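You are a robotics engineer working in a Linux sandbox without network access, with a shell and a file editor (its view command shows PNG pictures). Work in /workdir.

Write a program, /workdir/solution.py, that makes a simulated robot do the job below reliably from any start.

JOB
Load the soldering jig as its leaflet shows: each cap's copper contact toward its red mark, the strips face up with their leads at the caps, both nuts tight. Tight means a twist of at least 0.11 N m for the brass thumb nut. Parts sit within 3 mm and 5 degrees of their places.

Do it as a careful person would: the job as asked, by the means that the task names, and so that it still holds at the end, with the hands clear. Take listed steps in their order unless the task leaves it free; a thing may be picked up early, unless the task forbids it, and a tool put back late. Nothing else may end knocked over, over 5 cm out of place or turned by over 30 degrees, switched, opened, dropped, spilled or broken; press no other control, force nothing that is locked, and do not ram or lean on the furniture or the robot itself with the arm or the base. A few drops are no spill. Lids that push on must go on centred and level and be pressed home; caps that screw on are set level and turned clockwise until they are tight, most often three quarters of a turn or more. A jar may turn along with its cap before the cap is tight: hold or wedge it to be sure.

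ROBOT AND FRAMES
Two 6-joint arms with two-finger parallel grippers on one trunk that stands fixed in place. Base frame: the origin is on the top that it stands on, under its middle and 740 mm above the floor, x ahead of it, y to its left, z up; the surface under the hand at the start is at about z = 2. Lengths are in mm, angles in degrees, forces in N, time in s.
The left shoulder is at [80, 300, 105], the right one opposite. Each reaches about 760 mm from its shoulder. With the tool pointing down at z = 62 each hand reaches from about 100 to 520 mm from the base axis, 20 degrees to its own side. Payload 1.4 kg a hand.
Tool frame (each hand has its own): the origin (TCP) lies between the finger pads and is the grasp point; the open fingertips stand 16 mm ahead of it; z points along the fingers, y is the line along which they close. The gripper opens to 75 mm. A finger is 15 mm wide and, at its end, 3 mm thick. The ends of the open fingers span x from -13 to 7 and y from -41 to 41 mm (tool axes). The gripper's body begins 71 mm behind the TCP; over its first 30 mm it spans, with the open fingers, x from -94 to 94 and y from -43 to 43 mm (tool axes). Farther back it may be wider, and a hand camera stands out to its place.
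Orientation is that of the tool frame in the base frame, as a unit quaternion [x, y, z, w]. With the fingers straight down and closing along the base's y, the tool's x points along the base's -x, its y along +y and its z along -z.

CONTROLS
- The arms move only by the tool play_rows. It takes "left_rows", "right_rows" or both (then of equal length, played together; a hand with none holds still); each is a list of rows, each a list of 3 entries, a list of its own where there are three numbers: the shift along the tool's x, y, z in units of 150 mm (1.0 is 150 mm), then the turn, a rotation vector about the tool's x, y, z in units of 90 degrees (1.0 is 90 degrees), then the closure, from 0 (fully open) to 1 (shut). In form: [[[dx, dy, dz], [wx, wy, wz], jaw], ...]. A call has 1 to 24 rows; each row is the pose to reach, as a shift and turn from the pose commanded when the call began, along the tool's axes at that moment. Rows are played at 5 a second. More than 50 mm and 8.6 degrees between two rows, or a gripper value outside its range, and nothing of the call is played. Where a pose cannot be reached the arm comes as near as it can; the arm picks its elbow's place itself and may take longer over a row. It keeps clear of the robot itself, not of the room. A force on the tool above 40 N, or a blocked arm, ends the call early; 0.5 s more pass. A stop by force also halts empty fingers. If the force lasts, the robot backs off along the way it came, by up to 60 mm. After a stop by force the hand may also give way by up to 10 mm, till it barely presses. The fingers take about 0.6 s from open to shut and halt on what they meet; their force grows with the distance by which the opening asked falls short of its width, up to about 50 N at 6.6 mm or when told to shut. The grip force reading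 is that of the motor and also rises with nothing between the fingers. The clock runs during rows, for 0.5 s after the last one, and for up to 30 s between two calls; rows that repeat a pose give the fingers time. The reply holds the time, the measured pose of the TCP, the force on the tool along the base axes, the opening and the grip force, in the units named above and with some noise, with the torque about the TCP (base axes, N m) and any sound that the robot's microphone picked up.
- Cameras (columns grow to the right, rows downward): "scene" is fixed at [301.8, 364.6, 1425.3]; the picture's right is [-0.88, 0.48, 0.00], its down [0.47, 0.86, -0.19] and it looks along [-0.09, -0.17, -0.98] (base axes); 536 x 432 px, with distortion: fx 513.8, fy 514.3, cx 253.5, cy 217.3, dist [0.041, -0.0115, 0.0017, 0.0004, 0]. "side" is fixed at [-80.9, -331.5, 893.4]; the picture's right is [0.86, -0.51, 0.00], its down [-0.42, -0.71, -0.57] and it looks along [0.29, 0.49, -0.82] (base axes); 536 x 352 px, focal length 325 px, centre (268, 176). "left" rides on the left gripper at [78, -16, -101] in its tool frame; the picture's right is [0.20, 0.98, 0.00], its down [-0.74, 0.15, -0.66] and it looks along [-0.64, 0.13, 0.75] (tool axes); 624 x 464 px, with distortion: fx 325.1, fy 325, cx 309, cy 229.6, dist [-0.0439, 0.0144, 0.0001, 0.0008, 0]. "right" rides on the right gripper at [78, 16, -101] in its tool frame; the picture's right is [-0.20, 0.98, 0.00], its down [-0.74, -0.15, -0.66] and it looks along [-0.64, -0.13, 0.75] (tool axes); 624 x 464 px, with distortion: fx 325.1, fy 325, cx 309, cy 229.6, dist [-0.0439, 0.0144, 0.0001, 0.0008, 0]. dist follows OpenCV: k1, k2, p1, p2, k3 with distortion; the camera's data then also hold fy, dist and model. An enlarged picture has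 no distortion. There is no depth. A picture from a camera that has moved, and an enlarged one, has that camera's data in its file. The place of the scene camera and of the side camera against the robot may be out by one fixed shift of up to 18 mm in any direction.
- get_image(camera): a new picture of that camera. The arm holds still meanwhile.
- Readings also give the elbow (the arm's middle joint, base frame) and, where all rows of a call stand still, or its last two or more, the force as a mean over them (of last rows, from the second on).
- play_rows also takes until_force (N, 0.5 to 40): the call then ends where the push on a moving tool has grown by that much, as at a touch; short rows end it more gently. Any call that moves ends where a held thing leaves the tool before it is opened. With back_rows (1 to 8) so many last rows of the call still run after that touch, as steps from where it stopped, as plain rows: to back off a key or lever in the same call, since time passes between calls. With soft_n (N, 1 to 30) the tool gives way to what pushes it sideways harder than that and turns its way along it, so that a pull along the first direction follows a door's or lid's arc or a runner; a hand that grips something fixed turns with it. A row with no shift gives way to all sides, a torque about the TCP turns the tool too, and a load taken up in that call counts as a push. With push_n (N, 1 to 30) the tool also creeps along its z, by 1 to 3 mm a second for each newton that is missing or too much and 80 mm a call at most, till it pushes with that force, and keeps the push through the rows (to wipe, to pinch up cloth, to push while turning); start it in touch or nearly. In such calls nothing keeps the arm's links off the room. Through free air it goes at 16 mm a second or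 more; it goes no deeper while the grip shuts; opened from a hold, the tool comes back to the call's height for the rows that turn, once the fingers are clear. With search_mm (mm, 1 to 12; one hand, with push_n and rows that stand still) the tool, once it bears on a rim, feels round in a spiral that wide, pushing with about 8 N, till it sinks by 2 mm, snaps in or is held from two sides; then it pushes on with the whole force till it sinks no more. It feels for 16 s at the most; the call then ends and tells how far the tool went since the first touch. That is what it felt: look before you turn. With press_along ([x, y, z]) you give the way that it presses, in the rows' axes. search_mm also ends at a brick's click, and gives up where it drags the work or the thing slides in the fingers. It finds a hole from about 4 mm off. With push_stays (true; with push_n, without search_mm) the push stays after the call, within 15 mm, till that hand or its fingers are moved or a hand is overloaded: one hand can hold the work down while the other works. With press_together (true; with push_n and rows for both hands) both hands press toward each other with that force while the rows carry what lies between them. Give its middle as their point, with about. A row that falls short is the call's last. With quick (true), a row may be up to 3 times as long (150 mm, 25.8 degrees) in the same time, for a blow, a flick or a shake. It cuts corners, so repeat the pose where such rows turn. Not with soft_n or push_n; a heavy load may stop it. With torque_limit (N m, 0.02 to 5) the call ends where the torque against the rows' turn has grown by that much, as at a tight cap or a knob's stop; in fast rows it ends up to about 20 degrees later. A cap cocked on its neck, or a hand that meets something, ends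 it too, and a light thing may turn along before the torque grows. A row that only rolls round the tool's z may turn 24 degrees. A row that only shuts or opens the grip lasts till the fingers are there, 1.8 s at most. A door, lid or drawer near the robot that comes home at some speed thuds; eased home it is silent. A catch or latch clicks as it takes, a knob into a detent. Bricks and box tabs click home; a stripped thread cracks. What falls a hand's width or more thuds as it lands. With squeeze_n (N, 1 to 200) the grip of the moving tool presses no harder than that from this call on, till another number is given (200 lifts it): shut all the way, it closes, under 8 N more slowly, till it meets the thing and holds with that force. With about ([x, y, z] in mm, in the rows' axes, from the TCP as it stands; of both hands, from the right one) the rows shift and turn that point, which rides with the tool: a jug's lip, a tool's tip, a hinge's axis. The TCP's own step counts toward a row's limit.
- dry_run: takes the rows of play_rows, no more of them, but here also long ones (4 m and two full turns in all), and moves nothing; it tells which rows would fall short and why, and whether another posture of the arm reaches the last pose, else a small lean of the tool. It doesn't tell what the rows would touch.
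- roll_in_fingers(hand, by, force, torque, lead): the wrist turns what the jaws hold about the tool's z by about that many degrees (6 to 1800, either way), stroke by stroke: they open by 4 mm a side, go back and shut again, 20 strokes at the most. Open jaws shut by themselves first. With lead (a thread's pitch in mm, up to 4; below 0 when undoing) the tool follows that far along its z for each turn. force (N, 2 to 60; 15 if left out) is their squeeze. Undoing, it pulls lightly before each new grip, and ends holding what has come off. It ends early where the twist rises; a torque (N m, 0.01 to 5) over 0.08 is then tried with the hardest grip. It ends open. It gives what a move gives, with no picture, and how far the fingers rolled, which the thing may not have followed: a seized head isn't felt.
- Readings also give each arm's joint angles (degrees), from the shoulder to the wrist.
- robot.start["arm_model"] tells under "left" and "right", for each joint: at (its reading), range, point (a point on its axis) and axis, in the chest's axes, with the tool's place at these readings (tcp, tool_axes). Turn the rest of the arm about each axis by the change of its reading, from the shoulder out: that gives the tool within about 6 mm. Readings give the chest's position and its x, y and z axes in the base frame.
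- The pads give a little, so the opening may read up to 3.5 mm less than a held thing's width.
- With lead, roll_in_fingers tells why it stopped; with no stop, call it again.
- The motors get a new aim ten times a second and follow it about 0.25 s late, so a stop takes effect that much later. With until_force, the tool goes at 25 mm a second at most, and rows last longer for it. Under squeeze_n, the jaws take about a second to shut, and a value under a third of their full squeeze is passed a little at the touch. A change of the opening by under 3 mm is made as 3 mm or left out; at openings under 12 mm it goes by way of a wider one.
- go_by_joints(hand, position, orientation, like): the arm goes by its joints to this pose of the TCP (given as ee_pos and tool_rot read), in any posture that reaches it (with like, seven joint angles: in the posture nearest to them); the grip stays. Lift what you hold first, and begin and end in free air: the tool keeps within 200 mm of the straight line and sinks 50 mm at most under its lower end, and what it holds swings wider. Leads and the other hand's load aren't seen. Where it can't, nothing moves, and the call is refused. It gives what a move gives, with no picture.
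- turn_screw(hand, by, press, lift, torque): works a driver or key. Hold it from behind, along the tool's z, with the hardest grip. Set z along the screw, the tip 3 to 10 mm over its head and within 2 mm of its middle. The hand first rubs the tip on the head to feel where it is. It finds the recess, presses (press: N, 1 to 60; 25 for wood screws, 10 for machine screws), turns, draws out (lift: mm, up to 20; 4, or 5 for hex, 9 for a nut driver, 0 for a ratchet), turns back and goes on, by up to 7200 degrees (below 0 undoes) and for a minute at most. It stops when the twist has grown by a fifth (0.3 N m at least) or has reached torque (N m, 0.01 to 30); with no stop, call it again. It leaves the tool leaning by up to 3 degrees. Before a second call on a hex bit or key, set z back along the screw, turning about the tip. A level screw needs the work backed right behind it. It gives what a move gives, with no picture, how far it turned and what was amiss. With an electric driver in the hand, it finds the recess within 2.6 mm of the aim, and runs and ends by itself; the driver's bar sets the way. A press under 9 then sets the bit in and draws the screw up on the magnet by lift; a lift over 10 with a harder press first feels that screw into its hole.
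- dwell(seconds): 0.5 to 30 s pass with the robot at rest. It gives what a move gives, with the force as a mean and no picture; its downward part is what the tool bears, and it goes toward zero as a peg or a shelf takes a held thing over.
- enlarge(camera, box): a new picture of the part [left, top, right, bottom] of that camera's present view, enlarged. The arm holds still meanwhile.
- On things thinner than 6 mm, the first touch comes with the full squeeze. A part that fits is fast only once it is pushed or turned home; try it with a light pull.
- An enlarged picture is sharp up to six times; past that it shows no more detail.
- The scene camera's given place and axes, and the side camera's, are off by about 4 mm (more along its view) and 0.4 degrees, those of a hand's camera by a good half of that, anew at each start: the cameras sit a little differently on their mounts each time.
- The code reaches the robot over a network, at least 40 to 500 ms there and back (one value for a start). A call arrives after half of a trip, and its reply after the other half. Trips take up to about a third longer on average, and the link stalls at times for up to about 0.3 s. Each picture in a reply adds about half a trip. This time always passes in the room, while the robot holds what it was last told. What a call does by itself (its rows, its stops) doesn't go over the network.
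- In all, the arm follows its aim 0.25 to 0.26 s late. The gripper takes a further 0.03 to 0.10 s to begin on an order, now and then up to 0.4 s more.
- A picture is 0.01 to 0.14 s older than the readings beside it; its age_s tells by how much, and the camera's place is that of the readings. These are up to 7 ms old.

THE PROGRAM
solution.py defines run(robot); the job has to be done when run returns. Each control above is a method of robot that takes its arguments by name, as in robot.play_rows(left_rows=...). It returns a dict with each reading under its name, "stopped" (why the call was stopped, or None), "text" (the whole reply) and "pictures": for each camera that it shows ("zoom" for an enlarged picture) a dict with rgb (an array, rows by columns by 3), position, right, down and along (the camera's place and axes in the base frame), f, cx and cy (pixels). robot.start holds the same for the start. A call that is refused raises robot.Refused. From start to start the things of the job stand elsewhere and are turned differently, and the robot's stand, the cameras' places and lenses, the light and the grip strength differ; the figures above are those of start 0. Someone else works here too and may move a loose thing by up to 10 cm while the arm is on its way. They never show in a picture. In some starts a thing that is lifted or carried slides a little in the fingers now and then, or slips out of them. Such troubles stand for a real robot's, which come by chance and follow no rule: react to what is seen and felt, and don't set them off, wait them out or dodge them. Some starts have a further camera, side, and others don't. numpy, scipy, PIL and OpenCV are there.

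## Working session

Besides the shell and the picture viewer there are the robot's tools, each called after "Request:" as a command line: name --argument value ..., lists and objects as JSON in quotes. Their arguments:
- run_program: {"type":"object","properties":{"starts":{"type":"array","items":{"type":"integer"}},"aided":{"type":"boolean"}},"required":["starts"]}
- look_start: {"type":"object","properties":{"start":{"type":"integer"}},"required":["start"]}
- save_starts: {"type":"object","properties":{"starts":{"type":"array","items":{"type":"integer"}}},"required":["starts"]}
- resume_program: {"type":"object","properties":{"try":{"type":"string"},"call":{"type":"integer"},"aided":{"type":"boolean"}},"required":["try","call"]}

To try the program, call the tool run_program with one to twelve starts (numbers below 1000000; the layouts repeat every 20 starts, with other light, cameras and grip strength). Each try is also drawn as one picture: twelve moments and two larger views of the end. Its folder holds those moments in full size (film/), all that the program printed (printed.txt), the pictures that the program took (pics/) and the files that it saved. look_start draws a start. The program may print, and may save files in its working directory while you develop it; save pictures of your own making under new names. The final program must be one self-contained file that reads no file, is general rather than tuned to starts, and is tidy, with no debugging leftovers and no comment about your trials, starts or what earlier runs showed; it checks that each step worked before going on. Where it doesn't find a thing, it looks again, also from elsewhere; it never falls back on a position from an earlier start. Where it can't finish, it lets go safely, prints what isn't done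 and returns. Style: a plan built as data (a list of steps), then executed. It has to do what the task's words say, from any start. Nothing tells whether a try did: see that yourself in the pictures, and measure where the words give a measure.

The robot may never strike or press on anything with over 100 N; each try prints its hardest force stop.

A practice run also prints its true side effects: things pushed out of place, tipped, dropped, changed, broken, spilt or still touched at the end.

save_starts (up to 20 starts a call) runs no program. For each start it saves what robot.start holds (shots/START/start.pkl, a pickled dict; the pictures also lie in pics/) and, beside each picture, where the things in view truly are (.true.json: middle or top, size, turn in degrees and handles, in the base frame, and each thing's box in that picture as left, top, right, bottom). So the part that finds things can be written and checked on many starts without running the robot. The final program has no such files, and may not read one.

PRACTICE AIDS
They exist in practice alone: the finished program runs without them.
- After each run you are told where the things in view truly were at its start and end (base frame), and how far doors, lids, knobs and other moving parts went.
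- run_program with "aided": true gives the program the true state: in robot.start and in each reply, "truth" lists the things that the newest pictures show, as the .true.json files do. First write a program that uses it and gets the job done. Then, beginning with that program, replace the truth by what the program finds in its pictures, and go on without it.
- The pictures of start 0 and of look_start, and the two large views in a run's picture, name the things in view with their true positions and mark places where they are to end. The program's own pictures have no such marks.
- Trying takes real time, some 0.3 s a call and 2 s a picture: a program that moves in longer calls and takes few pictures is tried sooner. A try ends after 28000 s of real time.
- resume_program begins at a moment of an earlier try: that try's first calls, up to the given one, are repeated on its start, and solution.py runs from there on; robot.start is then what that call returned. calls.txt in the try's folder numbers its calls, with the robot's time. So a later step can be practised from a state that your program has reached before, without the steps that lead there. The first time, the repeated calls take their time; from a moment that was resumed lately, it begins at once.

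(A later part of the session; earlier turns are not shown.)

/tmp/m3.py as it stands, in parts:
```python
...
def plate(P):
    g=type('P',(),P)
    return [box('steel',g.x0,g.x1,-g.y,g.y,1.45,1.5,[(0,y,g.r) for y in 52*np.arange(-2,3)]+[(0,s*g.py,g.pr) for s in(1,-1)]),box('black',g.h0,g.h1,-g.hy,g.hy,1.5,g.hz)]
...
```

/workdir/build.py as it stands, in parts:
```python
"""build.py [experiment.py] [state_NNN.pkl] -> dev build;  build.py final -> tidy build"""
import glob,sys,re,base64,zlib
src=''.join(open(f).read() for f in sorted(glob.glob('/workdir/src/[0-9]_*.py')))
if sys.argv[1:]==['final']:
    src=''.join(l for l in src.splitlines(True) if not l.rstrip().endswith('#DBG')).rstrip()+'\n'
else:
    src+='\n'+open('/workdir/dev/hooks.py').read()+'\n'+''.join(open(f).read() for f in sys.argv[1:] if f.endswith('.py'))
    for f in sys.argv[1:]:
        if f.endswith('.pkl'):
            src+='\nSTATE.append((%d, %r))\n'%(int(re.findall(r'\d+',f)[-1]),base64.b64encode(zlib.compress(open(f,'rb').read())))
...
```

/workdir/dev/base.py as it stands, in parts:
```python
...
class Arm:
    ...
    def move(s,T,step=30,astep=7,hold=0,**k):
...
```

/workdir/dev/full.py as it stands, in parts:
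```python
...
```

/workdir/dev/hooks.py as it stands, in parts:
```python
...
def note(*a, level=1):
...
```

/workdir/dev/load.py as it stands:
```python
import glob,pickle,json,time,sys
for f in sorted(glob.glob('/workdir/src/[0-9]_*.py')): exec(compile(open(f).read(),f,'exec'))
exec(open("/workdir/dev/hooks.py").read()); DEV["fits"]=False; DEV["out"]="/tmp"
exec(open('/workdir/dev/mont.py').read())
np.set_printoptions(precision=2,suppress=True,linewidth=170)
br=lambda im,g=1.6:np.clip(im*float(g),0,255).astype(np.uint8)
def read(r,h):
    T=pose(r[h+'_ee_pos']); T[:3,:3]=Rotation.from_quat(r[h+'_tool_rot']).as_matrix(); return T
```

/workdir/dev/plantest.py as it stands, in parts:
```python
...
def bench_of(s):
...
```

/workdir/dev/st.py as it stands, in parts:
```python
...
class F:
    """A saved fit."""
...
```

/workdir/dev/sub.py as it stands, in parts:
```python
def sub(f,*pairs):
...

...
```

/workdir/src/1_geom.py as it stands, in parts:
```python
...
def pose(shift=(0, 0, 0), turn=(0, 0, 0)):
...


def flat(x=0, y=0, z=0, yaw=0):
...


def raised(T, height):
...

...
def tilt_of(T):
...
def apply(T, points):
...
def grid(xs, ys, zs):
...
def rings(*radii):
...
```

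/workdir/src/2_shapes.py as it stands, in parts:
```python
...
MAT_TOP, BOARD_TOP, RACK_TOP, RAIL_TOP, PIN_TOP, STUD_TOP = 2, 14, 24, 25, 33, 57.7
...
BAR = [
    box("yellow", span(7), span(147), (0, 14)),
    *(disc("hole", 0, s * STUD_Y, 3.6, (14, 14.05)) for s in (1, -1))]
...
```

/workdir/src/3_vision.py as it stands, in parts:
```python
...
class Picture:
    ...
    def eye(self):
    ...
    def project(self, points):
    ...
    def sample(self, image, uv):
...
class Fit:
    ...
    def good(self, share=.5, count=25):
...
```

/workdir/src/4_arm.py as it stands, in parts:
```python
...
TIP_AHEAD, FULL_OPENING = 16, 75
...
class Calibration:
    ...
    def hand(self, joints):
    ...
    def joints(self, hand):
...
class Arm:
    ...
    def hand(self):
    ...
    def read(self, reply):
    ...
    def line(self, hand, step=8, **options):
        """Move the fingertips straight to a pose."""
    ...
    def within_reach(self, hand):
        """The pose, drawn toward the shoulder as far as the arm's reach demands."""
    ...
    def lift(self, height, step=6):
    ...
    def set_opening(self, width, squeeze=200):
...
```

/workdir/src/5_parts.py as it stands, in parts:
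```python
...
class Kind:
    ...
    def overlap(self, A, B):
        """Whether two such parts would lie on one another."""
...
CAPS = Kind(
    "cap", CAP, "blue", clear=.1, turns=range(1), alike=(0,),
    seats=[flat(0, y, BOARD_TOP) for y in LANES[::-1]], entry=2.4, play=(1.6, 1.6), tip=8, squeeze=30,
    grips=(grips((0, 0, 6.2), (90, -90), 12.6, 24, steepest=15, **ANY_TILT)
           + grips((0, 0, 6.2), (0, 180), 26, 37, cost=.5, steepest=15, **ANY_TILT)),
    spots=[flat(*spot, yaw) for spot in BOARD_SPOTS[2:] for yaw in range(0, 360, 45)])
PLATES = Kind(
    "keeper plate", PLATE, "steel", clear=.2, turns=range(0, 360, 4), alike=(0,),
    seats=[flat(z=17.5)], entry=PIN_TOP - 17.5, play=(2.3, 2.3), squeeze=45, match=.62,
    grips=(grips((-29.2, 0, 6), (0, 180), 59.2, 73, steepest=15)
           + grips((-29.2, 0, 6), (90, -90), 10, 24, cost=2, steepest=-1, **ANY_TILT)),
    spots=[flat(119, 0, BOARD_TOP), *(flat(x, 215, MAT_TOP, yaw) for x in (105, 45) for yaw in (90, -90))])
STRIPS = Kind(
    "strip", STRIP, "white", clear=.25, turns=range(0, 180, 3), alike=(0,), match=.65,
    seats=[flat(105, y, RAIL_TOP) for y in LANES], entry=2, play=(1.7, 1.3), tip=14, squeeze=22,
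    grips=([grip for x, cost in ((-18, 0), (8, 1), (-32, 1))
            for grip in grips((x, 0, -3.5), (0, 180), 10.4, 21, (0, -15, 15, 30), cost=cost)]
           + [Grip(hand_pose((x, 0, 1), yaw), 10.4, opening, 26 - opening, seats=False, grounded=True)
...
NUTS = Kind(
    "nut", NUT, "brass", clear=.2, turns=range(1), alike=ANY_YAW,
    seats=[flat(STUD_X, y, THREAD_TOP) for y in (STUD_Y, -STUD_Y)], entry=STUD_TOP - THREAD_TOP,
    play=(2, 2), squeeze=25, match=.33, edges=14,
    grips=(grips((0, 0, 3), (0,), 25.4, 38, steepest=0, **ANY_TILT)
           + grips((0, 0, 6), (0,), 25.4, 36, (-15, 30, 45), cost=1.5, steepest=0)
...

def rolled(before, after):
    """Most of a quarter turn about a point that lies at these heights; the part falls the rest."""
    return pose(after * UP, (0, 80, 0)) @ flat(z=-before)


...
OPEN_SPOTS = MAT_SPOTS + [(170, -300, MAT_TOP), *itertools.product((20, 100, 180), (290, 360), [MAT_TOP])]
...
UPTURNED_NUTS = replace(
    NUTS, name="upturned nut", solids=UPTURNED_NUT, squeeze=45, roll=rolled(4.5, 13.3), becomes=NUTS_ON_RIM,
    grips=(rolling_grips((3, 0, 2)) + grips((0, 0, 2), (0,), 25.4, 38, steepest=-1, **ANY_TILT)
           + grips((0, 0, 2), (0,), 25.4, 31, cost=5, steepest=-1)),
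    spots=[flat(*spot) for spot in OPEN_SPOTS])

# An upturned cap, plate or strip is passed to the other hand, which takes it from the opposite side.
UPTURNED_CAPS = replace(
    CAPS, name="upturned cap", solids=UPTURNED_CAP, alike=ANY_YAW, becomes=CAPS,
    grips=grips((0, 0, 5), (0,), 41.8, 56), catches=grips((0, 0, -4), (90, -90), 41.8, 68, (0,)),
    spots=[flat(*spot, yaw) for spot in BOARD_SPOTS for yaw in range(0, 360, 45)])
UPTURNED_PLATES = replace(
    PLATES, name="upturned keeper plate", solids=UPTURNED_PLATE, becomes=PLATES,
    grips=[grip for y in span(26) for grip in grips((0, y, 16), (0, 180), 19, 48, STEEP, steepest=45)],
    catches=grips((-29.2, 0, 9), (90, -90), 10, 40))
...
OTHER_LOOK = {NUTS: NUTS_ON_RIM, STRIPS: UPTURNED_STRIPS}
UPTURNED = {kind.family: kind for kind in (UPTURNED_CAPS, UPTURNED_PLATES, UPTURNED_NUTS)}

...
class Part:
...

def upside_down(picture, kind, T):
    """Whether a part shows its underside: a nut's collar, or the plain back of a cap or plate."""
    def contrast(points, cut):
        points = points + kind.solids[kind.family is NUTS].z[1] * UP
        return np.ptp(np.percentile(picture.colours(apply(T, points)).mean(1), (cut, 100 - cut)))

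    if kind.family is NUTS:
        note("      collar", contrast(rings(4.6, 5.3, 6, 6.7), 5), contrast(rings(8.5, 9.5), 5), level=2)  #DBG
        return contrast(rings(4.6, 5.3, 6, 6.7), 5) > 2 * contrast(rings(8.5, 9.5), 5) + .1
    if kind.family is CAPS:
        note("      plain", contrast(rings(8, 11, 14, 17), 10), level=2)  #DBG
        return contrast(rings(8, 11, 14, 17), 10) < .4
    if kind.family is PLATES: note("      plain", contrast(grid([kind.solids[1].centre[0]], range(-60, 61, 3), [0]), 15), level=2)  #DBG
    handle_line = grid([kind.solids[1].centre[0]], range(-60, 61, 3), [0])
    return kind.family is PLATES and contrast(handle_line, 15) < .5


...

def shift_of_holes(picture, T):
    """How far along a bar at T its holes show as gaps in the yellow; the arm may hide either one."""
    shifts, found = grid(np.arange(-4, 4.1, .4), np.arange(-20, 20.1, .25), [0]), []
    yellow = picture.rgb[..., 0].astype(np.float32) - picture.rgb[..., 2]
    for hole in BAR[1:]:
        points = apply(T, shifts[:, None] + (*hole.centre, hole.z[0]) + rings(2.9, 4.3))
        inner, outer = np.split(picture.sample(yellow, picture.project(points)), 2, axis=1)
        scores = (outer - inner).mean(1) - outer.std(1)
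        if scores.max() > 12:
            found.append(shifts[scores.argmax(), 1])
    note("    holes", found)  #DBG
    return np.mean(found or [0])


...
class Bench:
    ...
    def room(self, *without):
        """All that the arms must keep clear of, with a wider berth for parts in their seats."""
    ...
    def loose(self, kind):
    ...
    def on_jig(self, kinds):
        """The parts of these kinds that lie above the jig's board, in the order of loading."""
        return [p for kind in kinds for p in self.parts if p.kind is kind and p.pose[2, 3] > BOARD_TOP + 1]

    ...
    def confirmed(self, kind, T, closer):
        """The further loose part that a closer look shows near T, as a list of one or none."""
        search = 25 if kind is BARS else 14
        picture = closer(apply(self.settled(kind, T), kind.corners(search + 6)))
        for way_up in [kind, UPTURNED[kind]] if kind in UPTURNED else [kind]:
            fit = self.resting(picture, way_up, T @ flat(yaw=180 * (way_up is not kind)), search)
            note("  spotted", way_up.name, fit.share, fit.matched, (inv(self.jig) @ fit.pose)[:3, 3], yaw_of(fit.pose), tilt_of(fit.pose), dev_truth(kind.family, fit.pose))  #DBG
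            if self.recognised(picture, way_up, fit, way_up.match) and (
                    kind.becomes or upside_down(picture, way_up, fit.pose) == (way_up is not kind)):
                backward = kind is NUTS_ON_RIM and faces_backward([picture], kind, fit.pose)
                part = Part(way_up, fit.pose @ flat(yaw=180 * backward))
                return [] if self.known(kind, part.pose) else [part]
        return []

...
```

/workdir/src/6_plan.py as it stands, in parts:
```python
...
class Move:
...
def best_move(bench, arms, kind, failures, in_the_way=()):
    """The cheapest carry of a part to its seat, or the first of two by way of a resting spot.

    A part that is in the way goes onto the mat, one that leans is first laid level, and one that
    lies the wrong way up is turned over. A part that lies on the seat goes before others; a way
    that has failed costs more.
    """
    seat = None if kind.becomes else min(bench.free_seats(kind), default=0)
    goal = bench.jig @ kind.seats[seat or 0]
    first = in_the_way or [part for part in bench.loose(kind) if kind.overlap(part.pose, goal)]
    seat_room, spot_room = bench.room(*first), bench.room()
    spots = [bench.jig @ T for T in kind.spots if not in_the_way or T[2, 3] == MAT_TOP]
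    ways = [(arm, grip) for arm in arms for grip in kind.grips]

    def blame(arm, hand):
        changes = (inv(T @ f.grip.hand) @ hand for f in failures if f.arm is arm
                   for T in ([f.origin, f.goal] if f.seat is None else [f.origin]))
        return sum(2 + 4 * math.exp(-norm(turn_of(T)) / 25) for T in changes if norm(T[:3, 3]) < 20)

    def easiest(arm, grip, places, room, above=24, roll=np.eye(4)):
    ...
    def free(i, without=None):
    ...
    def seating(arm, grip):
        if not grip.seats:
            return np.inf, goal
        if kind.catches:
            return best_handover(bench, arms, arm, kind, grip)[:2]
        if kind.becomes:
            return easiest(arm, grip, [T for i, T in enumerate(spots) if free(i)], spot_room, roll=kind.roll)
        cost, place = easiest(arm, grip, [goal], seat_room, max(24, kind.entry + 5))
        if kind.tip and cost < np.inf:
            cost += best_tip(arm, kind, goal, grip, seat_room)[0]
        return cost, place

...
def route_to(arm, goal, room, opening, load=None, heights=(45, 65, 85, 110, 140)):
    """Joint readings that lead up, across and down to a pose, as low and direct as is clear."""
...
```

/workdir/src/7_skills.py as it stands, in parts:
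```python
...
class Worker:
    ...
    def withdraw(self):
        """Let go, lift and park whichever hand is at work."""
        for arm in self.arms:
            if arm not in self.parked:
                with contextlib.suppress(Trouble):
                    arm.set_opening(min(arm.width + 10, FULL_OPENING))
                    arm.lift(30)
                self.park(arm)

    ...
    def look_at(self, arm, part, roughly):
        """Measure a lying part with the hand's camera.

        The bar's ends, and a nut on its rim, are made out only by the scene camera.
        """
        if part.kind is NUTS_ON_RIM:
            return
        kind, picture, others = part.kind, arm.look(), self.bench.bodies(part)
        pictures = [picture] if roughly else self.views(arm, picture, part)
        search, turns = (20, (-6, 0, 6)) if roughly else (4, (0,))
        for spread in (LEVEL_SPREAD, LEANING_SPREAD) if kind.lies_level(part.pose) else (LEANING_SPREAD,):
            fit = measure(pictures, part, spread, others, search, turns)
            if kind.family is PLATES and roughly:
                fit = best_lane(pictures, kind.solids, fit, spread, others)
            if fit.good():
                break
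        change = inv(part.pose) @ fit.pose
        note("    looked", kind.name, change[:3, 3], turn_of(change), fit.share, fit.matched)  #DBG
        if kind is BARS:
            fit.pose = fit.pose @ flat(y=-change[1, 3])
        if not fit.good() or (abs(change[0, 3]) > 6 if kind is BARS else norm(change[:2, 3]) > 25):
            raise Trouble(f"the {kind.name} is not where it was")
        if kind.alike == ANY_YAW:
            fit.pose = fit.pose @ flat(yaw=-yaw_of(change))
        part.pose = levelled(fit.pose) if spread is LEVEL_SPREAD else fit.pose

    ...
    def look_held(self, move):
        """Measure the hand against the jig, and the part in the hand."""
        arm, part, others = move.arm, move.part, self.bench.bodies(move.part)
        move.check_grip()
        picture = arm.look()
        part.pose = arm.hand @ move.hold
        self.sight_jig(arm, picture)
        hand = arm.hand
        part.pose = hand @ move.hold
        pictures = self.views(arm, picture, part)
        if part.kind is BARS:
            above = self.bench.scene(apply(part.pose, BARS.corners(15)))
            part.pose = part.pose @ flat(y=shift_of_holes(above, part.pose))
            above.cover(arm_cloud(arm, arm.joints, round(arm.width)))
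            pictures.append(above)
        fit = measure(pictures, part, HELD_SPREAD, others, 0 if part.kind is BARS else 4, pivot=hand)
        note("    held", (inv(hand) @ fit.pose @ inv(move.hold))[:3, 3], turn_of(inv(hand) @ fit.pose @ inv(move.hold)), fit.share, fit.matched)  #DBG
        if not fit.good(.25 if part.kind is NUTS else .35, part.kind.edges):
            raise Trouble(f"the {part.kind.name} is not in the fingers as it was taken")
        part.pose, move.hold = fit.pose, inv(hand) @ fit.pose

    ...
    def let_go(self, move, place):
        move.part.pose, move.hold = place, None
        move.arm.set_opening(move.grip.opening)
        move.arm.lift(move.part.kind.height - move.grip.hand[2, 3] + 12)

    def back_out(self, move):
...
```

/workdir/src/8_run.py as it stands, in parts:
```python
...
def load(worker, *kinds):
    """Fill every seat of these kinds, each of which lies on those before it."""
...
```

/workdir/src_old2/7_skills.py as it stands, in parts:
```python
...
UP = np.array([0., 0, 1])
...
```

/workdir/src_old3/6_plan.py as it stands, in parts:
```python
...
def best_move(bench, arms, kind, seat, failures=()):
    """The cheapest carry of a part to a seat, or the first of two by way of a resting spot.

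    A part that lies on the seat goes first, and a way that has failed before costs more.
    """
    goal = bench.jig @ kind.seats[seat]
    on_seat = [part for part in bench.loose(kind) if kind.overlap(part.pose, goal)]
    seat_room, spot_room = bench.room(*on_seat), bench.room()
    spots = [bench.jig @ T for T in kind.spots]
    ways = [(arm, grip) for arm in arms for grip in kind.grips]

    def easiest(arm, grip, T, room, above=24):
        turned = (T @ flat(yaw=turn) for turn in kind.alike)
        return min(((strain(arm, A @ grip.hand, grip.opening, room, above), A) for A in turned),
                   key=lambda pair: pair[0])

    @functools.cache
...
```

View /tmp/a.png

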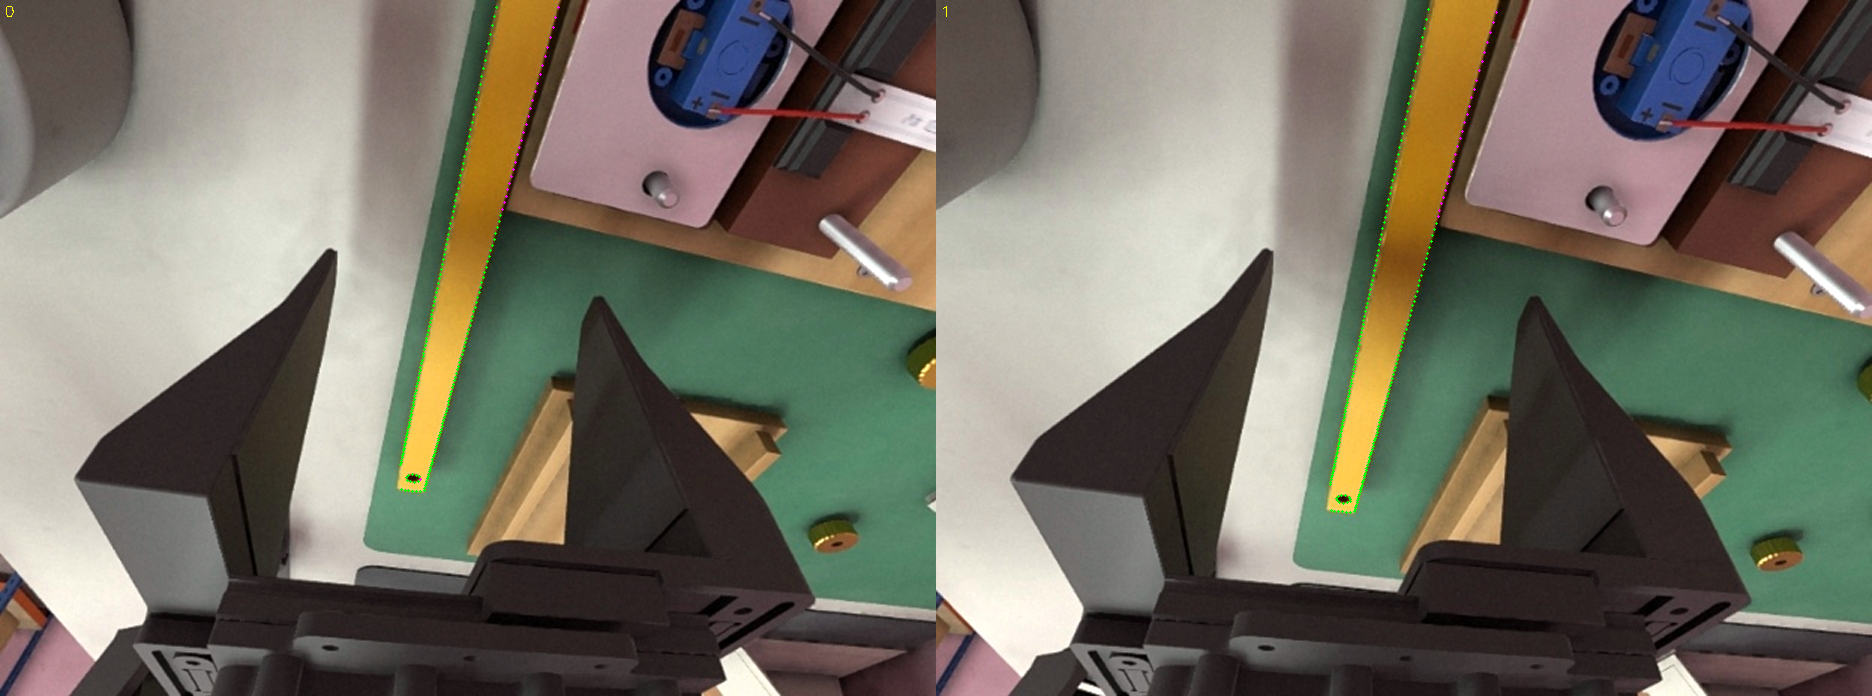

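```bash
cd /workdir && f(){ awk -F'[][ ]+' -v a=$2 -v b=$3 '{n=$2+0; if(n>=a && n<=b) print}' runs/051_start$1/notes.txt | grep -v "  down \|learnt\|inspected\|brass\|collar\|spotted nut\|spotted upturned nut" | cut -c1-200; echo; }; f 102 545 700 | grep -v "settle" | head -60; f 105 195 250 | head -40
```

```text
[549 1120] == checkpoint 549 see that the caps still face their marks
[549 1120] # lay the pressure bar on its studs
[565 1133]   spotted pressure bar 1.0 206 [  36.2  -423.54    1.41] 89.3 0.0 
[565 1133] move pressure bar 0 right 8.15 [  36.2  -423.54    1.41] 0.0 to [54.   0.  26.6] 14 [-0.5  0. ]
[568 1137]     route 14.32 3
[570 1140]     looked pressure bar [ 1.99  8.29 -3.57] [-0.41 -0.54 -0.23] 0.94 211
[572 1142]     looked pressure bar [-0.35  6.62  0.79] [-0.77  0.02 -0.09] 0.92 227
[575 1146]     at grasp [ 1.1   0.1  -0.03] [-0.11  0.16 -0.13] [-0.12 -0.17  1.43]
[576 1148]     gripped 13.5 37.7 [0.86 0.45 0.21] [ 0.04  0.05 -0.06]
[577 1150]     route 14.6 3
[580 1157]     jig seen [-1.25  0.68 -2.47] [-0.37  0.1   0.04] 0.72 729
[581 1158]     holes [np.float64(-2.25)]
[581 1158]     held [ 0.71  0.2  -3.61] [ 0.08 -2.03 -0.4 ] 0.96 203
[594 1185]     jig seen [ 1.51 -0.5   0.75] [ 0.15 -0.   -0.14] 0.77 745
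[595 1186]     holes [np.float64(0.0)]
[595 1186]     held [-0.69  0.05  0.12] [ 0.36 -2.27 -0.01] 0.99 208
[595 1186]     engaged [ 1.19  1.59 28.44] [ 2.57 -0.32 -0.27] [2.76 4.16 3.83] 
[596 1188] TROUBLE pressure bar a pose is out of the right arm's reach
[597 1191]     route 27.83 3
[608 1216]     route 29.37 3
[610 1221] == checkpoint 610 pressure bar
[626 1239]   spotted pressure bar 1.0 204 [  37.58 -422.96    1.46] 89.24 0.0 
[626 1240] move pressure bar None right 11.9 [  37.58 -422.96    1.46] 0.0 to [ 105. -195.    2.] 14 [0. 0.]
[629 1244]     route 20.12 3
[631 1248]     looked pressure bar [ 1.48  3.52 -3.19] [-0.13 -0.76  0.16] 1.0 214
[633 1251]     looked pressure bar [ 0.77  6.73 -1.06] [-0.02 -0.25 -0.08] 1.0 234
[636 1255]     at grasp [ 1.72  0.65 -1.13] [ 0.02  0.38 -0.15] [2.18 0.38 8.85]
[637 1256]     gripped 13.5 38.3 [ 1.41  3.52 -1.06] [-1.01  0.27  0.19]
[638 1258]     route 21.65 3
[650 1282] == checkpoint 650 pressure bar
[650 1282] move pressure bar 0 left 2.7 [ 105. -195.    2.] 0.0 to [54.   0.  26.6] 14 [0. 0.]
[651 1283]     route 28.53 3
[655 1291]     route 21.02 3
[658 1298]     looked pressure bar [-1.14  3.92 -1.11] [ 0.1   0.3  -0.04] 1.0 212
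[660 1301]     looked pressure bar [-0.16  5.6   0.1 ] [0.13 0.04 0.03] 1.0 230
[663 1306]     at grasp [ 0.04 -0.85 -0.29] [0.09 0.09 0.1 ] [-0.95  1.17  1.01]
[664 1308]     gripped 13.5 37.6 [-0.06 -0.85 -0.19] [0.09 0.09 0.1 ]
[665 1311]     route 21.51 3
[668 1318]     jig seen [-0.31  0.03 -0.18] [ 0.1  -0.1   0.06] 0.88 857
[669 1320]     holes [np.float64(0.0), np.float64(-0.5)]
[669 1320]     held [ 0.24  0.16 -1.35] [0.13 0.96 0.02] 0.93 128
[678 1336]     jig seen [-0.06  0.35  0.3 ] [-0.  0.  0.] 0.89 849
[679 1338]     holes [np.float64(0.5), np.float64(0.25)]
[679 1338]     held [-0.18 -0.02 -0.51] [ 0.02 -1.75  0.35] 0.89 118
[679 1338]     engaged [ 1.    0.36 24.23] [ 1.5  -0.05 -0.46] [-0.04  0.83  3.69] 
[681 1344]     landed [ 2.05 -4.73 11.79] [-1.5  -4.88 26.27] 
[684 1349]     jig seen [ 0.9   0.39 -0.04] [-0.14  0.27 -0.04] 0.9 884
[685 1350]     holes [np.float64(1.25), np.float64(1.0)]
[685 1351]     held [-0.54  0.04 -0.25] [-0.18 -3.31 -0.19] 0.93 127
[698 1377]     jig seen [-0.36  0.48  0.04] [ 0.15 -0.1   0.02] 0.89 855
[699 1378]     holes [np.float64(0.0)]
[699 1378]     held [ 0.39 -0.03 -0.36] [ 0.02 -0.64  0.09] 0.9 129
[699 1378]     engaged [ 0.19 -0.08 23.66] [0.1  0.23 0.06] [0.18 1.19 0.14] 

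[195  554]     rim [0.29 0.08 1.08] [0.14 0.06 0.01] [-0.35 -0.21  4.24]
[196  557]       settle [0.13 0.62 0.3 ] [ 0.07 -0.    0.14]
[198  566]     entered [-1.  0. -0.] 8 [0.29 0.98 1.61] [ 0.23 -0.39  0.03] [-0.43  0.21  6.41] 
[201  570]     jig seen [0.73 0.46 0.05] [ 0.08 -0.08  0.08] 0.84 457
[202  571]     held [ 0.71 -0.16 -1.12] [0.44 0.69 0.05] 0.85 164
[203  575]       settle [-0.57  0.31 -0.89] [ 0.11  0.11 -0.01]
[206  580]     rim [0.28 1.38 1.32] [ 0.44 -0.04 -0.07] [ 0.   -1.34  5.05]
[207  583]       settle [-0.49  1.39 -1.05] [0.2  0.04 0.24]
[208  586]       settle [-0.12 -0.94  1.1 ] [-0.18 -0.18 -0.15]
[209  589]       settle [-0.2  -1.12  0.05] [-0.13  0.04  0.04]
[211  597]     entered [-1.  0. -0.] 8 [ 0.32 -2.15 -1.18] [-0.37 -0.14  0.34] [-1.5   3.41  2.89] 
[213  599] == checkpoint 213 cap
[213  600] move cap None left 6.0 [-62.03 389.94   4.29] 4.58 to [112. -26.  14.] 12.6 [0. 0.]
[214  601]     route 15.14 3
[217  608]     looked cap [-0.67  2.75  0.95] [-0.4  -0.5  -0.51] 0.74 87
[218  608]    STOPPED left None ['left hand out of reach, approached as far as the arm can']
[218  608] TROUBLE cap the left arm stopped: out of reach
[220  610]    STOPPED left None ['left hand out of reach, approached as far as the arm can']
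[221  610]     route 14.79 3
[223  615] == checkpoint 223 cap
[238  631]   spotted keeper plate 0.96 484 [109.8  222.21   1.69] 89.87 0.0 
[238  631]       plain 1.1
[239  634]   spotted strip 0.97 222 [  68.01 -254.     24.23] -0.19 0.0 
[240  635]   spotted strip 0.98 222 [  68.06 -316.15   24.21] -0.18 0.0 
[241  637]   spotted strip 0.95 213 [  67.95 -347.13   24.26] -0.24 0.0 
[242  638]   spotted strip 0.98 224 [  68.04 -284.97   24.23] -0.18 0.0 
[243  639]   spotted strip 0.97 215 [  67.94 -378.23   24.23] -0.25 0.0 
[244  647]   spotted cap 0.76 128 [-62.97 389.67   2.08] 65.82 0.0 
[244  647]       plain 0.88
[244  647] move cap 4 left 2.0 [-62.97 389.67   2.08] 0.0 to [  0. 104.  14.] 12.6 [0. 0.]
[247  653]     route 34.56 3
[249  657]     looked cap [-0.63  0.87 -0.  ] [-0.03 -0.03 -0.66] 0.61 73
```

```bash
cd /workdir && f(){ awk -F'[][ ]+' -v a=$2 -v b=$3 '{n=$2+0; if(n>=a && n<=b) print}' runs/051_start$1/notes.txt | grep -v "  down \|learnt\|inspected\|brass\|collar\|spotted nut\|spotted upturned nut" | cut -c1-200; echo; }; f 99 540 620 | grep -v "settle" | head -30; python3 - <<'EOF'
import pickle,numpy as np
L=pickle.load(open('/workdir/runs/051_start105/log.pkl','rb'))
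for i in (216,218,219,220,221):
    n,a,r=L[i][:3]; print(i,n,r.get('left_joint angles'),r.get('left_ee_pos'),[ (k,v) for k,v in r.items() if 'reach' in k])
EOF
grep -h "TROUBLE" runs/04[3-9]*/notes.txt runs/05*/notes.txt | grep -v "^Traceback" | sed 's/^\[[0-9 ]*\] TROUBLE //; s/stopped in row [0-9]*//' | cut -c1-110 | sort | uniq -c | sort -rn
```

```text
[543 1153]   spotted pressure bar 0.86 176 [ 110.27 -197.97    2.05] 90.24 0.0 
[543 1153] move pressure bar 0 right 4.29 [ 110.27 -197.97    2.05] 0.0 to [54.   0.  26.6] 14 [0. 0.]
[546 1156]     route 23.68 3
[549 1161]     looked pressure bar [ 1.69  2.03 -1.5 ] [ 0.1  -0.37 -0.15] 1.0 216
[551 1163]     looked pressure bar [ 0.75  3.31 -0.59] [ 0.24 -0.16 -0.11] 1.0 233
[554 1167]     at grasp [-0.25  0.22  0.54] [-0.02 -0.02  0.24] [-0.26  0.37  1.83]
[555 1168]     gripped 13.6 36.4 [-0.35  0.45  0.63] [-0.13 -0.02  0.23]
[556 1171]     route 21.93 3
[557 1172]    STOPPED right stopped in row 6 (right hand): the held thing left the tool; the commanded pose is now the measured one []
[557 1172] TROUBLE pressure bar the right arm stopped: stopped in row 6 (right hand): the held thing left the tool; the commanded pose is now the measured one
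[560 1175]     route 70.76 3
[562 1180] == checkpoint 562 pressure bar
[578 1193]   spotted pressure bar 0.75 152 [ 114.9  -181.69    1.9 ] 95.82 0.0 
[578 1193] move pressure bar 0 right 8.53 [ 114.9  -181.69    1.9 ] 0.0 to [54.   0.  26.6] 14 [-0.26  0.  ]
[581 1196]     route 22.23 3
[584 1202]     looked pressure bar [ 0.68  2.57 -1.75] [ 0.12 -0.33 -0.41] 0.98 214
[586 1204]     looked pressure bar [ 0.94  3.99 -0.76] [ 0.38 -0.16 -0.11] 0.97 231
[589 1208]     at grasp [ 0.7  -0.12  0.82] [-0.07  0.18  0.06] [0.1  0.55 1.23]
[590 1210]     gripped 13.6 37.2 [0.49 0.46 0.98] [-0.09  0.18 -0.06]
[591 1212]     route 21.74 3
[594 1218]     jig seen [ 0.31 -0.12 -0.05] [-0.08  0.04  0.07] 0.91 917
[595 1219]     holes [np.float64(0.25)]
[595 1219]     held [-0.66 -0.2  -0.82] [ 0.11  0.65 -0.05] 0.93 145
[606 1239]     jig seen [-0.32  0.66 -0.71] [-0.02 -0.22 -0.12] 0.83 786
[607 1240]     holes [np.float64(-0.5)]
[607 1240]     held [ 0.08 -0.02 -0.2 ] [-0.05  0.05  0.04] 0.97 155
[607 1240]     engaged [-0.45  0.77 22.81] [-0.12 -0.19 -0.13] [ 0.74  0.79 -0.14] 
[614 1259]     landed [-0.9   1.13 -2.23] [0.77 0.87 6.37] 
[616 1269] == checkpoint 616 pressure bar
[616 1269]     route 19.49 3
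216 play_rows [-55.8, -36.0, 0.0, 145.0, 64.9, 85.0, 100.3] [191.3, 390.6, 62.0] []
218 play_rows [-56.9, -36.1, 0.0, 146.3, 63.3, 84.8, 99.6] [190.2, 393.3, 56.9] [('left hand out of reach, approached as far as the arm can', "row 2 (row 2: the arm would meet the robot's body; short by 5.0 mm and 0.0 degrees)")]
219 play_rows [-56.9, -36.1, 0.0, 146.3, 63.3, 84.8, 99.6] [190.2, 393.3, 56.9] []
220 play_rows [-57.0, -36.3, 0.0, 146.3, 63.3, 84.8, 99.5] [190.4, 393.3, 57.4] [('left hand out of reach, approached as far as the arm can', "row 1 (row 1: the arm would meet the robot's body; short by 4.0 mm and 0.0 degrees)")]
221 go_by_joints [-57.0, -36.3, 0.0, 146.3, 63.3, 84.7, 99.4] [190.4, 393.4, 57.4] []
     16 strip the fingers do not hold the strip
      4 nut the nut is not where it was
      4 cap the cap is not where it was
      3 strip a pose is out of the left arm's reach
      3 pressure bar the fingers met something beside the pressure bar
      3 cap the fingers met something beside the cap
      2 strip the strip is not where it was
      2 strip the fingers met something beside the strip
      2 pressure bar the right arm stopped:  (right hand): the held thing left the tool; the commanded pose is now the
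      2 pressure bar the pressure bar did not go into its place
      2 nut the right arm stopped:  (right hand): the held thing left the tool; the commanded pose is now the measured
      2 cap the left arm stopped:  (left hand): the held thing left the tool; the commanded pose is now the measured o
      2 cap the cap did not go into its place
      1 upturned strip a pose is out of the right arm's reach
      1 strip the right arm stopped:  (right hand): the held thing left the tool; the commanded pose is now the measur
      1 pressure bar the pressure bar is not in the fingers as it was taken
      1 pressure bar the left arm stopped:  (left hand): the held thing left the tool; the commanded pose is now the m
      1 pressure bar a pose is out of the right arm's reach
      1 nut the nut lies otherwise than it did
      1 nut on its rim the fingers do not hold the nut on its rim
      1 nut a nut does not get tight
      1 keeper plate the left arm stopped:  (left hand): the held thing left the tool; the commanded pose is now the m
      1 cap the left arm stopped: out of reach
      1 cap the fingers do not hold the cap
```

```bash
cd /workdir && cat > /tmp/w/b3.py <<'EOF'
exec(open('dev/st.py').read())
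def hole_scores(picture,T):
    shifts, found = grid(np.arange(-4, 4.1, .4), np.arange(-20, 20.1, .25), [0]), []
    yellow = picture.rgb[..., 0].astype(np.float32) - picture.rgb[..., 2]
    for hole in BAR[1:]:
        points = apply(T, shifts[:, None] + (*hole.centre, hole.z[0]) + rings(2.9, 4.3))
        inner, outer = np.split(picture.sample(yellow, picture.project(points)), 2, axis=1)
        scores = (outer - inner).mean(1) - outer.std(1)
        found.append((round(float(scores.max())),round(float(shifts[scores.argmax(),1]))))
    return found
import collections
res=[]
for d in sorted(glob.glob('/workdir/runs/0[45]*')):
    run=d.split('/')[-1]
    if run<'043': continue
    last=None
    fs=sorted(glob.glob(d+'/fit_*_BAR.pkl'),key=lambda f:int(f.split('/')[-1].split('_')[2]))
    byn={}
    for f in fs: byn[int(f.split('/')[-1].split('_')[1])]=f
    lastpos=None
    for n,f in byn.items():
        f=F(f)
        if len(f.pics)==1 and f.pics[0].eye[2]>800 and f.share>.45:
            if lastpos is not None and norm(lastpos-f.pose[:3,3])<2: continue
            lastpos=f.pose[:3,3]
            res.append((max(s for s,_ in hole_scores(f.pics[0],f.pose)),run,n,hole_scores(f.pics[0],f.pose),f.pose[:3,3].round().tolist(),round(f.share,2)))
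res.sort()
print(len(res))
for r in res[:25]: print(r)
print(np.percentile([r[0] for r in res],(10,50,90)))
EOF
OPENBLAS_NUM_THREADS=1 timeout 570 python3 /tmp/w/b3.py
```

```text
90
(0, '051_start100', 593, [(0, 14), (0, 12)], [152.0, -29.0, 2.0], 0.87)
(0, '051_start100', 737, [(0, 16), (0, -3)], [151.0, -31.0, 2.0], 0.86)
(0, '051_start100', 883, [(0, -9), (0, 14)], [173.0, -27.0, 18.0], 0.83)
(1, '051_start100', 1057, [(0, -3), (1, -2)], [275.0, 105.0, 27.0], 0.88)
(4, '043_start62', 672, [(4, 0), (4, -1)], [313.0, 191.0, 27.0], 0.89)
(6, '046_start72', 630, [(6, 0), (4, -1)], [305.0, 101.0, 27.0], 0.86)
(7, '051_start105', 660, [(7, 1), (6, 0)], [310.0, 9.0, 27.0], 0.91)
(8, '045_start72', 722, [(8, 1), (8, 0)], [305.0, 101.0, 27.0], 0.86)
(8, '045_start78', 753, [(8, 0), (3, -1)], [313.0, -23.0, 27.0], 0.89)
(8, '050_start84', 612, [(8, 0), (6, 0)], [256.0, 134.0, 27.0], 0.95)
(10, '043_start60', 556, [(5, 0), (10, -1)], [257.0, 129.0, 27.0], 0.9)
(10, '050_start92', 599, [(10, -2), (8, -1)], [300.0, 89.0, 27.0], 0.89)
(10, '051_start100', 1137, [(10, 0), (7, 0)], [264.0, 130.0, 27.0], 0.86)
(11, '051_start98', 561, [(11, -1), (8, -1)], [316.0, -11.0, 27.0], 0.89)
(12, '043_start61', 579, [(12, -1), (3, 0)], [308.0, -6.0, 27.0], 0.9)
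(12, '050_start94', 650, [(12, 0), (3, -4)], [292.0, 32.0, 27.0], 0.89)
(12, '051_start99', 624, [(8, 0), (12, 0)], [301.0, 41.0, 27.0], 0.93)
(13, '050_start85', 597, [(13, 0), (3, -2)], [320.0, -6.0, 27.0], 0.9)
(14, '043_start69', 576, [(12, 1), (14, 0)], [311.0, 154.0, 27.0], 0.96)
(14, '045_start81', 575, [(14, 0), (6, 0)], [310.0, 5.0, 27.0], 0.9)
(15, '050_start90', 609, [(12, 0), (15, 0)], [305.0, 94.0, 27.0], 0.95)
(15, '050_start91', 592, [(15, -1), (3, 0)], [317.0, -2.0, 27.0], 0.9)
(15, '050_start93', 581, [(9, 0), (15, 0)], [263.0, 124.0, 27.0], 0.96)
(17, '043_start63', 561, [(17, 0), (12, 0)], [293.0, 137.0, 27.0], 0.95)
(17, '043_start65', 572, [(17, 0), (7, -2)], [298.0, -22.0, 27.0], 0.9)
[ 8.  36.  65.1]
```

```bash
cd /workdir && cat dev/sub.py && rm -rf src_old11 && cp -r src src_old11 && cat > /tmp/w/e1.py <<'EOF'
exec(open('dev/sub.py').read())
sub('5_parts.py','''def rolled(before, after):
    """Most of a quarter turn about a point that lies at these heights; the part falls the rest."""
    return pose(after * UP, (0, 80, 0)) @ flat(z=-before)
''','''def rolled(before, after, angle=80):
    """Part of a quarter turn about a point that lies at these heights; the part falls the rest."""
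    return pose(after * UP, (0, angle, 0)) @ flat(z=-before)
''',
'''    spots=[flat(*spot) for spot in OPEN_SPOTS])

''','''    spots=[flat(*spot) for spot in OPEN_SPOTS])

# A bar on its side is rolled as far as the hand can lean without touching the mat.
BARS_ON_SIDE = replace(
    BARS, name="pressure bar on its side", solids=BAR[:1], roll=rolled(7, 9.9, 50), becomes=BARS,
    grips=grips((0, 0, 9), (90, -90), 14, 21, (0,)) + [replace(grip, seats=False) for grip in BARS.grips],
    spots=BARS.spots + [flat(x, y, MAT_TOP, yaw) for x in (40, 120) for y, yaw in ((260, 90), (320, 0))])

''',
'''UPTURNED = {kind.family: kind for kind in (UPTURNED_CAPS, UPTURNED_PLATES, UPTURNED_NUTS)}''',
'''OVERTURNED = {kind.family: kind for kind in (UPTURNED_CAPS, UPTURNED_PLATES, BARS_ON_SIDE, UPTURNED_NUTS)}''',
'''def upside_down(picture, kind, T):
    """Whether a part shows its underside: a nut's collar, or the plain back of a cap or plate."""''',
'''def overturned(picture, kind, T):
    """Whether a part shows a wrong face: a nut its collar, a bar no holes, a cap or plate its plain back."""''',
'''    if kind.family is NUTS:
        note("      collar"''','''    if kind.family is BARS:
        return not shifts_of_holes(picture, T)
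    if kind.family is NUTS:
        note("      collar"''',
'def shift_of_holes(picture, T):','def shifts_of_holes(picture, T):',
'    return np.mean(found or [0])','    return found',
'[kind, UPTURNED[kind]] if kind in UPTURNED else [kind]','[kind, OVERTURNED[kind]] if kind in OVERTURNED else [kind]',
'upside_down(picture, way_up','overturned(picture, way_up',
'''        return [p for kind in kinds for p in self.parts if p.kind is kind and p.pose[2, 3] > BOARD_TOP + 1]''',
'''        above = [p for p in self.parts if p.pose[2, 3] > BOARD_TOP + 1]
        return [p for kind in kinds for p in above if p.kind.family is kind]''')
sub('7_skills.py','flat(y=shift_of_holes(above, part.pose))','flat(y=np.mean(shifts_of_holes(above, part.pose) or [0]))',
'''        if kind is BARS:
            fit.pose = fit.pose @ flat(y=-change[1, 3])
        if not fit.good() or (abs(change[0, 3]) > 6 if kind is BARS else norm(change[:2, 3]) > 25):''',
'''        if kind.family is BARS:
            fit.pose = fit.pose @ flat(y=-change[1, 3])
        if not fit.good() or (abs(change[0, 3]) > 6 if kind.family is BARS else norm(change[:2, 3]) > 25):''',
'''                    arm.set_opening(min(arm.width + 10, FULL_OPENING))
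''','''                    if arm.jaw == 1:        # open fingers stay still, lest they drag what they stand on
                        arm.set_opening(min(arm.width + 10, FULL_OPENING))
''',
'''        move.part.pose, move.hold = place, None
        move.arm.set_opening(move.grip.opening)
        move.arm.lift(move.part.kind.height - move.grip.hand[2, 3] + 12)
''','''        arm, move.part.pose, move.hold = move.arm, place, None
        arm.set_opening(move.grip.opening)
        if abs(arm.hand[2, 1]) > .5:        # one finger lies under the part
            arm.line(arm.within_reach(arm.hand @ flat(z=-20)), step=3)
        arm.lift(move.part.kind.height - move.grip.hand[2, 3] + 12)
''')
EOF
python3 /tmp/w/e1.py && grep -n "upside_down\|UPTURNED\b\|shift_of_holes" src/*.py dev/*.py; python3 build.py dev/full.py && cat > /tmp/w/b4.py <<'EOF'
exec(open('dev/plantest.py').read().split("if __name__")[0])
for s in range(20):
    w=bench_of(s); b=w.bench
    bar=b.loose(BARS)[0]
    b.parts=b.loose(NUTS)+[bar]+[Part(k,b.jig@T,i) for k in (CAPS,PLATES,STRIPS) for i,T in enumerate(k.seats)]
    o=[]; t0=time.time()
    for T in (bar.pose,b.jig@flat(100,-20,27.3,8)):
        bar.kind,bar.pose=BARS_ON_SIDE,T
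        for leg in range(4):
            m=best_move(b,w.arms,bar.kind,())
            if m is None: o.append('NONE'); break
            a=m.arm; a.joints=a.calibration.joints(raised(m.origin@m.grip.hand,15)); g=''
            try: route_to(a,raised(m.goal@m.grip.hand,16+(0 if m.seat is None else 31)),b.room(bar),14,(bar.kind,inv(m.grip.hand)))
            except Trouble: g='NOWAY'
            o.append('%s%.0f%s t%d%s'%(a.side[0],m.cost,apply(inv(b.jig),m.goal[:3,3])[:2].round().astype(int).tolist(),tilt_of(m.goal),g))
            if m.seat is not None: break
            if tilt_of(m.goal)>45: bar.kind,bar.pose=BARS,m.goal@inv(BARS_ON_SIDE.roll)
            else: bar.pose=m.goal
        o.append('|')
    print(s,b.jig[:2,3],*o,'%.0fs'%(time.time()-t0),flush=True)
EOF
OPENBLAS_NUM_THREADS=1 python3 /tmp/w/b4.py
```

```text
def sub(f,*pairs):
    s=open('/workdir/src/'+f).read()
    for a,b in zip(pairs[::2],pairs[1::2]):
        assert a in s,a
        s=s.replace(a,b)
    open('/workdir/src/'+f,'w').write(s)

def cut(f,a,b,new):
    s=open('/workdir/src/'+f).read(); i=s.index(a); j=s.index(b,i) if b else len(s)
    open('/workdir/src/'+f,'w').write(s[:i]+new+s[j:])
2401 lines
0 [205.5 140. ] l2[45, 320] t50 l2[54, 0] t0 | l2[45, 320] t50 l2[54, 0] t0 | 1s
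1 [255.5 -10. ] r9[-80, -60] t0 l2[40, 255] t50 l3[54, 0] t0 | r8[-80, -60] t0 l2[40, 255] t50 l3[54, 0] t0 | 2s
2 [255.5 190. ] r8[105, -195] t0 l2[125, 320] t50 l2[54, 0] t0 | l2[125, 320] t50 l2[54, 0] t0 | 1s
3 [255.5 140. ] r8[-80, -60] t0 l2[45, 320] t50 l2[54, 0] t0 | l2[45, 320] t50 l2[54, 0] t0 | 2s
4 [205.5 140. ] l2[45, 320] t50 l2[54, 0] t0 | l2[45, 320] t50 l2[54, 0] t0 | 1s
5 [256.5 -10. ] r8[-80, -60] t0 l2[40, 255] t50 l3[54, 0] t0 | r8[-80, -60] t0 l2[40, 255] t50 l3[54, 0] t0 | 2s
6 [255.5 190. ] l2[125, 320] t50 l2[54, 0] t0 | l2[125, 320] t50 l2[54, 0] t0 | 1s
7 [255.5 -10. ] r9[-80, -60] t0 l2[40, 255] t50 l3[54, 0] t0 | r8[-80, -60] t0 l2[40, 255] t50 l3[54, 0] t0 | 2s
8 [205.5 140. ] l3[45, 320] t50 l2[54, 0] t0 | l2[45, 320] t50 l2[54, 0] t0 | 1s
9 [255.5 140. ] l5[45, 320] t50 l2[54, 0] t0 | l2[45, 320] t50 l2[54, 0] t0 | 1s
10 [255.5  90. ] l16[-80, -60] t0 l2[125, 320] t50 l2[54, 0] t0 | l2[125, 320] t50 l2[54, 0] t0 | 1s
11 [255.5 -10. ] r8[-80, -60] t0 l2[40, 255] t50 l3[54, 0] t0 | r8[-80, -60] t0 l2[40, 255] t50 l3[54, 0] t0 | 2s
12 [255.5  90. ] r8[-80, -60] t0 l2[125, 320] t50 l2[54, 0] t0 | l2[125, 320] t50 l2[54, 0] t0 | 1s
13 [205.5 140. ] l10[40, 260] t0 NONE | l2[45, 320] t50 l2[54, 0] t0 | 3s
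14 [255.5  40. ] r8[-80, -60] t0 l2[40, 255] t50 l2[54, 0] t0 | l3[40, 255] t50 l2[54, 0] t0 | 2s
15 [255.5 140. ] r8[-80, -60] t0 l2[45, 320] t50 l2[54, 0] t0 | l2[45, 320] t50 l2[54, 0] t0 | 2s
16 [255.5  90. ] r8[-80, -60] t0 l2[125, 320] t50 l2[54, 0] t0 | l2[125, 320] t50 l2[54, 0] t0 | 1s
17 [255.5  90. ] r17[-80, -60] t0 l2[125, 320] t50 l2[54, 0] t0 | l2[125, 320] t50 l2[54, 0] t0 | 1s
18 [255.5 -10. ] r8[-80, -60] t0 l2[40, 255] t50 l3[54, 0] t0 | r8[-80, -60] t0 l2[40, 255] t50 l3[54, 0] t0 | 2s
19 [256.5  40. ] r8[-80, -60] t0 l2[125, 320] t50 l2[54, 0] t0 | l3[125, 320] t50 l2[54, 0] t0 | 1s
```

```bash
cd /workdir && cat > /tmp/w/e2.py <<'EOF'
exec(open('dev/sub.py').read())
sub('6_plan.py','''    first = in_the_way or [part for part in bench.loose(kind) if kind.overlap(part.pose, goal)]
''','''    on_seat = [part for part in bench.loose(kind) if kind.overlap(part.pose, goal)]
    first = in_the_way or (bench.loose(kind)[:1] if kind.becomes else on_seat)
''','''            return easiest(arm, grip, [T for i, T in enumerate(spots) if free(i)], spot_room, roll=kind.roll)
''','''            places = [T for i, T in enumerate(spots) if free(i, first[0])]
            return easiest(arm, grip, places, seat_room, roll=kind.roll)
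''')
EOF
python3 /tmp/w/e2.py && python3 build.py dev/full.py && OPENBLAS_NUM_THREADS=1 python3 /tmp/w/b4.py | sed -n '2p;11p;14p;18p' && python3 build.py dev/full.py runs/051_start100/state_577.pkl && cat dev/full.py | head -60
```

```text
2403 lines
1 [255.5 -10. ] r9[-80, -60] t0 l2[40, 255] t50 l3[54, 0] t0 | r8[-80, -60] t0 l2[40, 255] t50 l3[54, 0] t0 | 2s
10 [255.5  90. ] l16[-80, -60] t0 l2[125, 320] t50 l2[54, 0] t0 | l2[125, 320] t50 l2[54, 0] t0 | 2s
13 [205.5 140. ] l10[40, 260] t0 l2[45, 320] t50 l2[54, 0] t0 | l2[45, 320] t50 l2[54, 0] t0 | 2s
17 [255.5  90. ] r17[-80, -60] t0 l2[125, 320] t50 l2[54, 0] t0 | l2[125, 320] t50 l2[54, 0] t0 | 1s
2405 lines
def run(robot):
    R = Rec(robot, False); DEV['level'] = 2
    try:
        w = resumed(R) or Worker(R)
        for i, (name, step, *arguments) in enumerate(PLAN):
            if i < getattr(w, 'step', int(w.bench.jig is not None)): continue
            w.step = i; note('#', name)
            if 'truth' in robot.start and i: DEV['aided'] = w.bench.jig[:3, 3] - (50 * round((w.bench.jig[0, 3] - 205.5) / 50) + 205.5, min((-10, 40, 90, 140, 190), key=lambda y: abs(y - w.bench.jig[1, 3])), 0)
            step(w, *arguments)
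            w.step = i + 1; checkpoint(w, name)
        note('ALL DONE', level=0)
    except Exception: note(traceback.format_exc(), level=0)
    finally: R.save()
```

Request:
resume_program --try "051_start100" --call 577

```text
start 100: the program ran to its end; ended at 1824 s after 426 calls; force stops 0; side effects: none; picture: runs/052_start100/film.png
truly, at the start (base frame, mm): blue switch cap middle [200.0, 445.0, 8.0], turned -156.0 degrees; short led strip middle [259.0, -114.0, 27.0], turned 180.0 degrees; blue switch cap middle [201.0, 519.0, 8.0], turned 29.0 degrees; short led strip middle [259.0, -145.0, 27.0], turned 180.0 degrees; blue switch cap middle [279.0, 451.0, 8.0], turned 150.0 degrees; short led strip middle [259.0, -176.0, 27.0], turned 180.0 degrees; blue switch cap middle [296.0, 547.0, 8.0], turned 127.0 degrees; short led strip middle [259.0, -207.0, 27.0], turned 180.0 degrees; blue switch cap middle [503.0, 451.0, 8.0], turned 47.0 degrees; short led strip middle [259.0, -238.0, 27.0], turned 180.0 degrees; keeper plate middle [350.0, 346.0, 13.0], turned -3.0 degrees; pressure bar middle [158.0, -35.0, 9.0], turned -88.0 degrees; brass thumb nut middle [367.0, -42.0, 9.0], turned -167.0 degrees; brass thumb nut middle [430.0, -183.0, 9.0], turned 161.0 degrees; scrap tray middle [265.0, -420.0, 16.0], turned -87.0 degrees; jig leaflet middle [546.0, 74.0, 135.0], turned -86.0 degrees
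truly, at the end (base frame, mm): blue switch cap middle [205.0, 88.0, 20.0], turned 178.0 degrees; short led strip middle [296.0, 244.0, 28.0], turned 180.0 degrees; blue switch cap middle [205.0, 36.0, 20.0], turned 180.0 degrees; short led strip middle [296.0, 192.0, 28.0], turned 180.0 degrees; blue switch cap middle [205.0, 140.0, 20.0], turned 180.0 degrees; short led strip middle [296.0, 140.0, 28.0], turned -180.0 degrees; blue switch cap middle [205.0, 192.0, 20.0], turned -180.0 degrees; short led strip middle [296.0, 36.0, 28.0], turned 180.0 degrees; blue switch cap middle [205.0, 244.0, 20.0], turned -180.0 degrees; short led strip middle [296.0, 88.0, 28.0], turned -180.0 degrees; keeper plate middle [197.0, 140.0, 28.0], turned -90.0 degrees; pressure bar middle [260.0, 140.0, 34.0], turned -90.0 degrees; brass thumb nut middle [259.0, 275.0, 47.0], turned 49.0 degrees; brass thumb nut middle [259.0, 5.0, 47.0], turned -56.0 degrees
[1003 1600] ALL DONE
```

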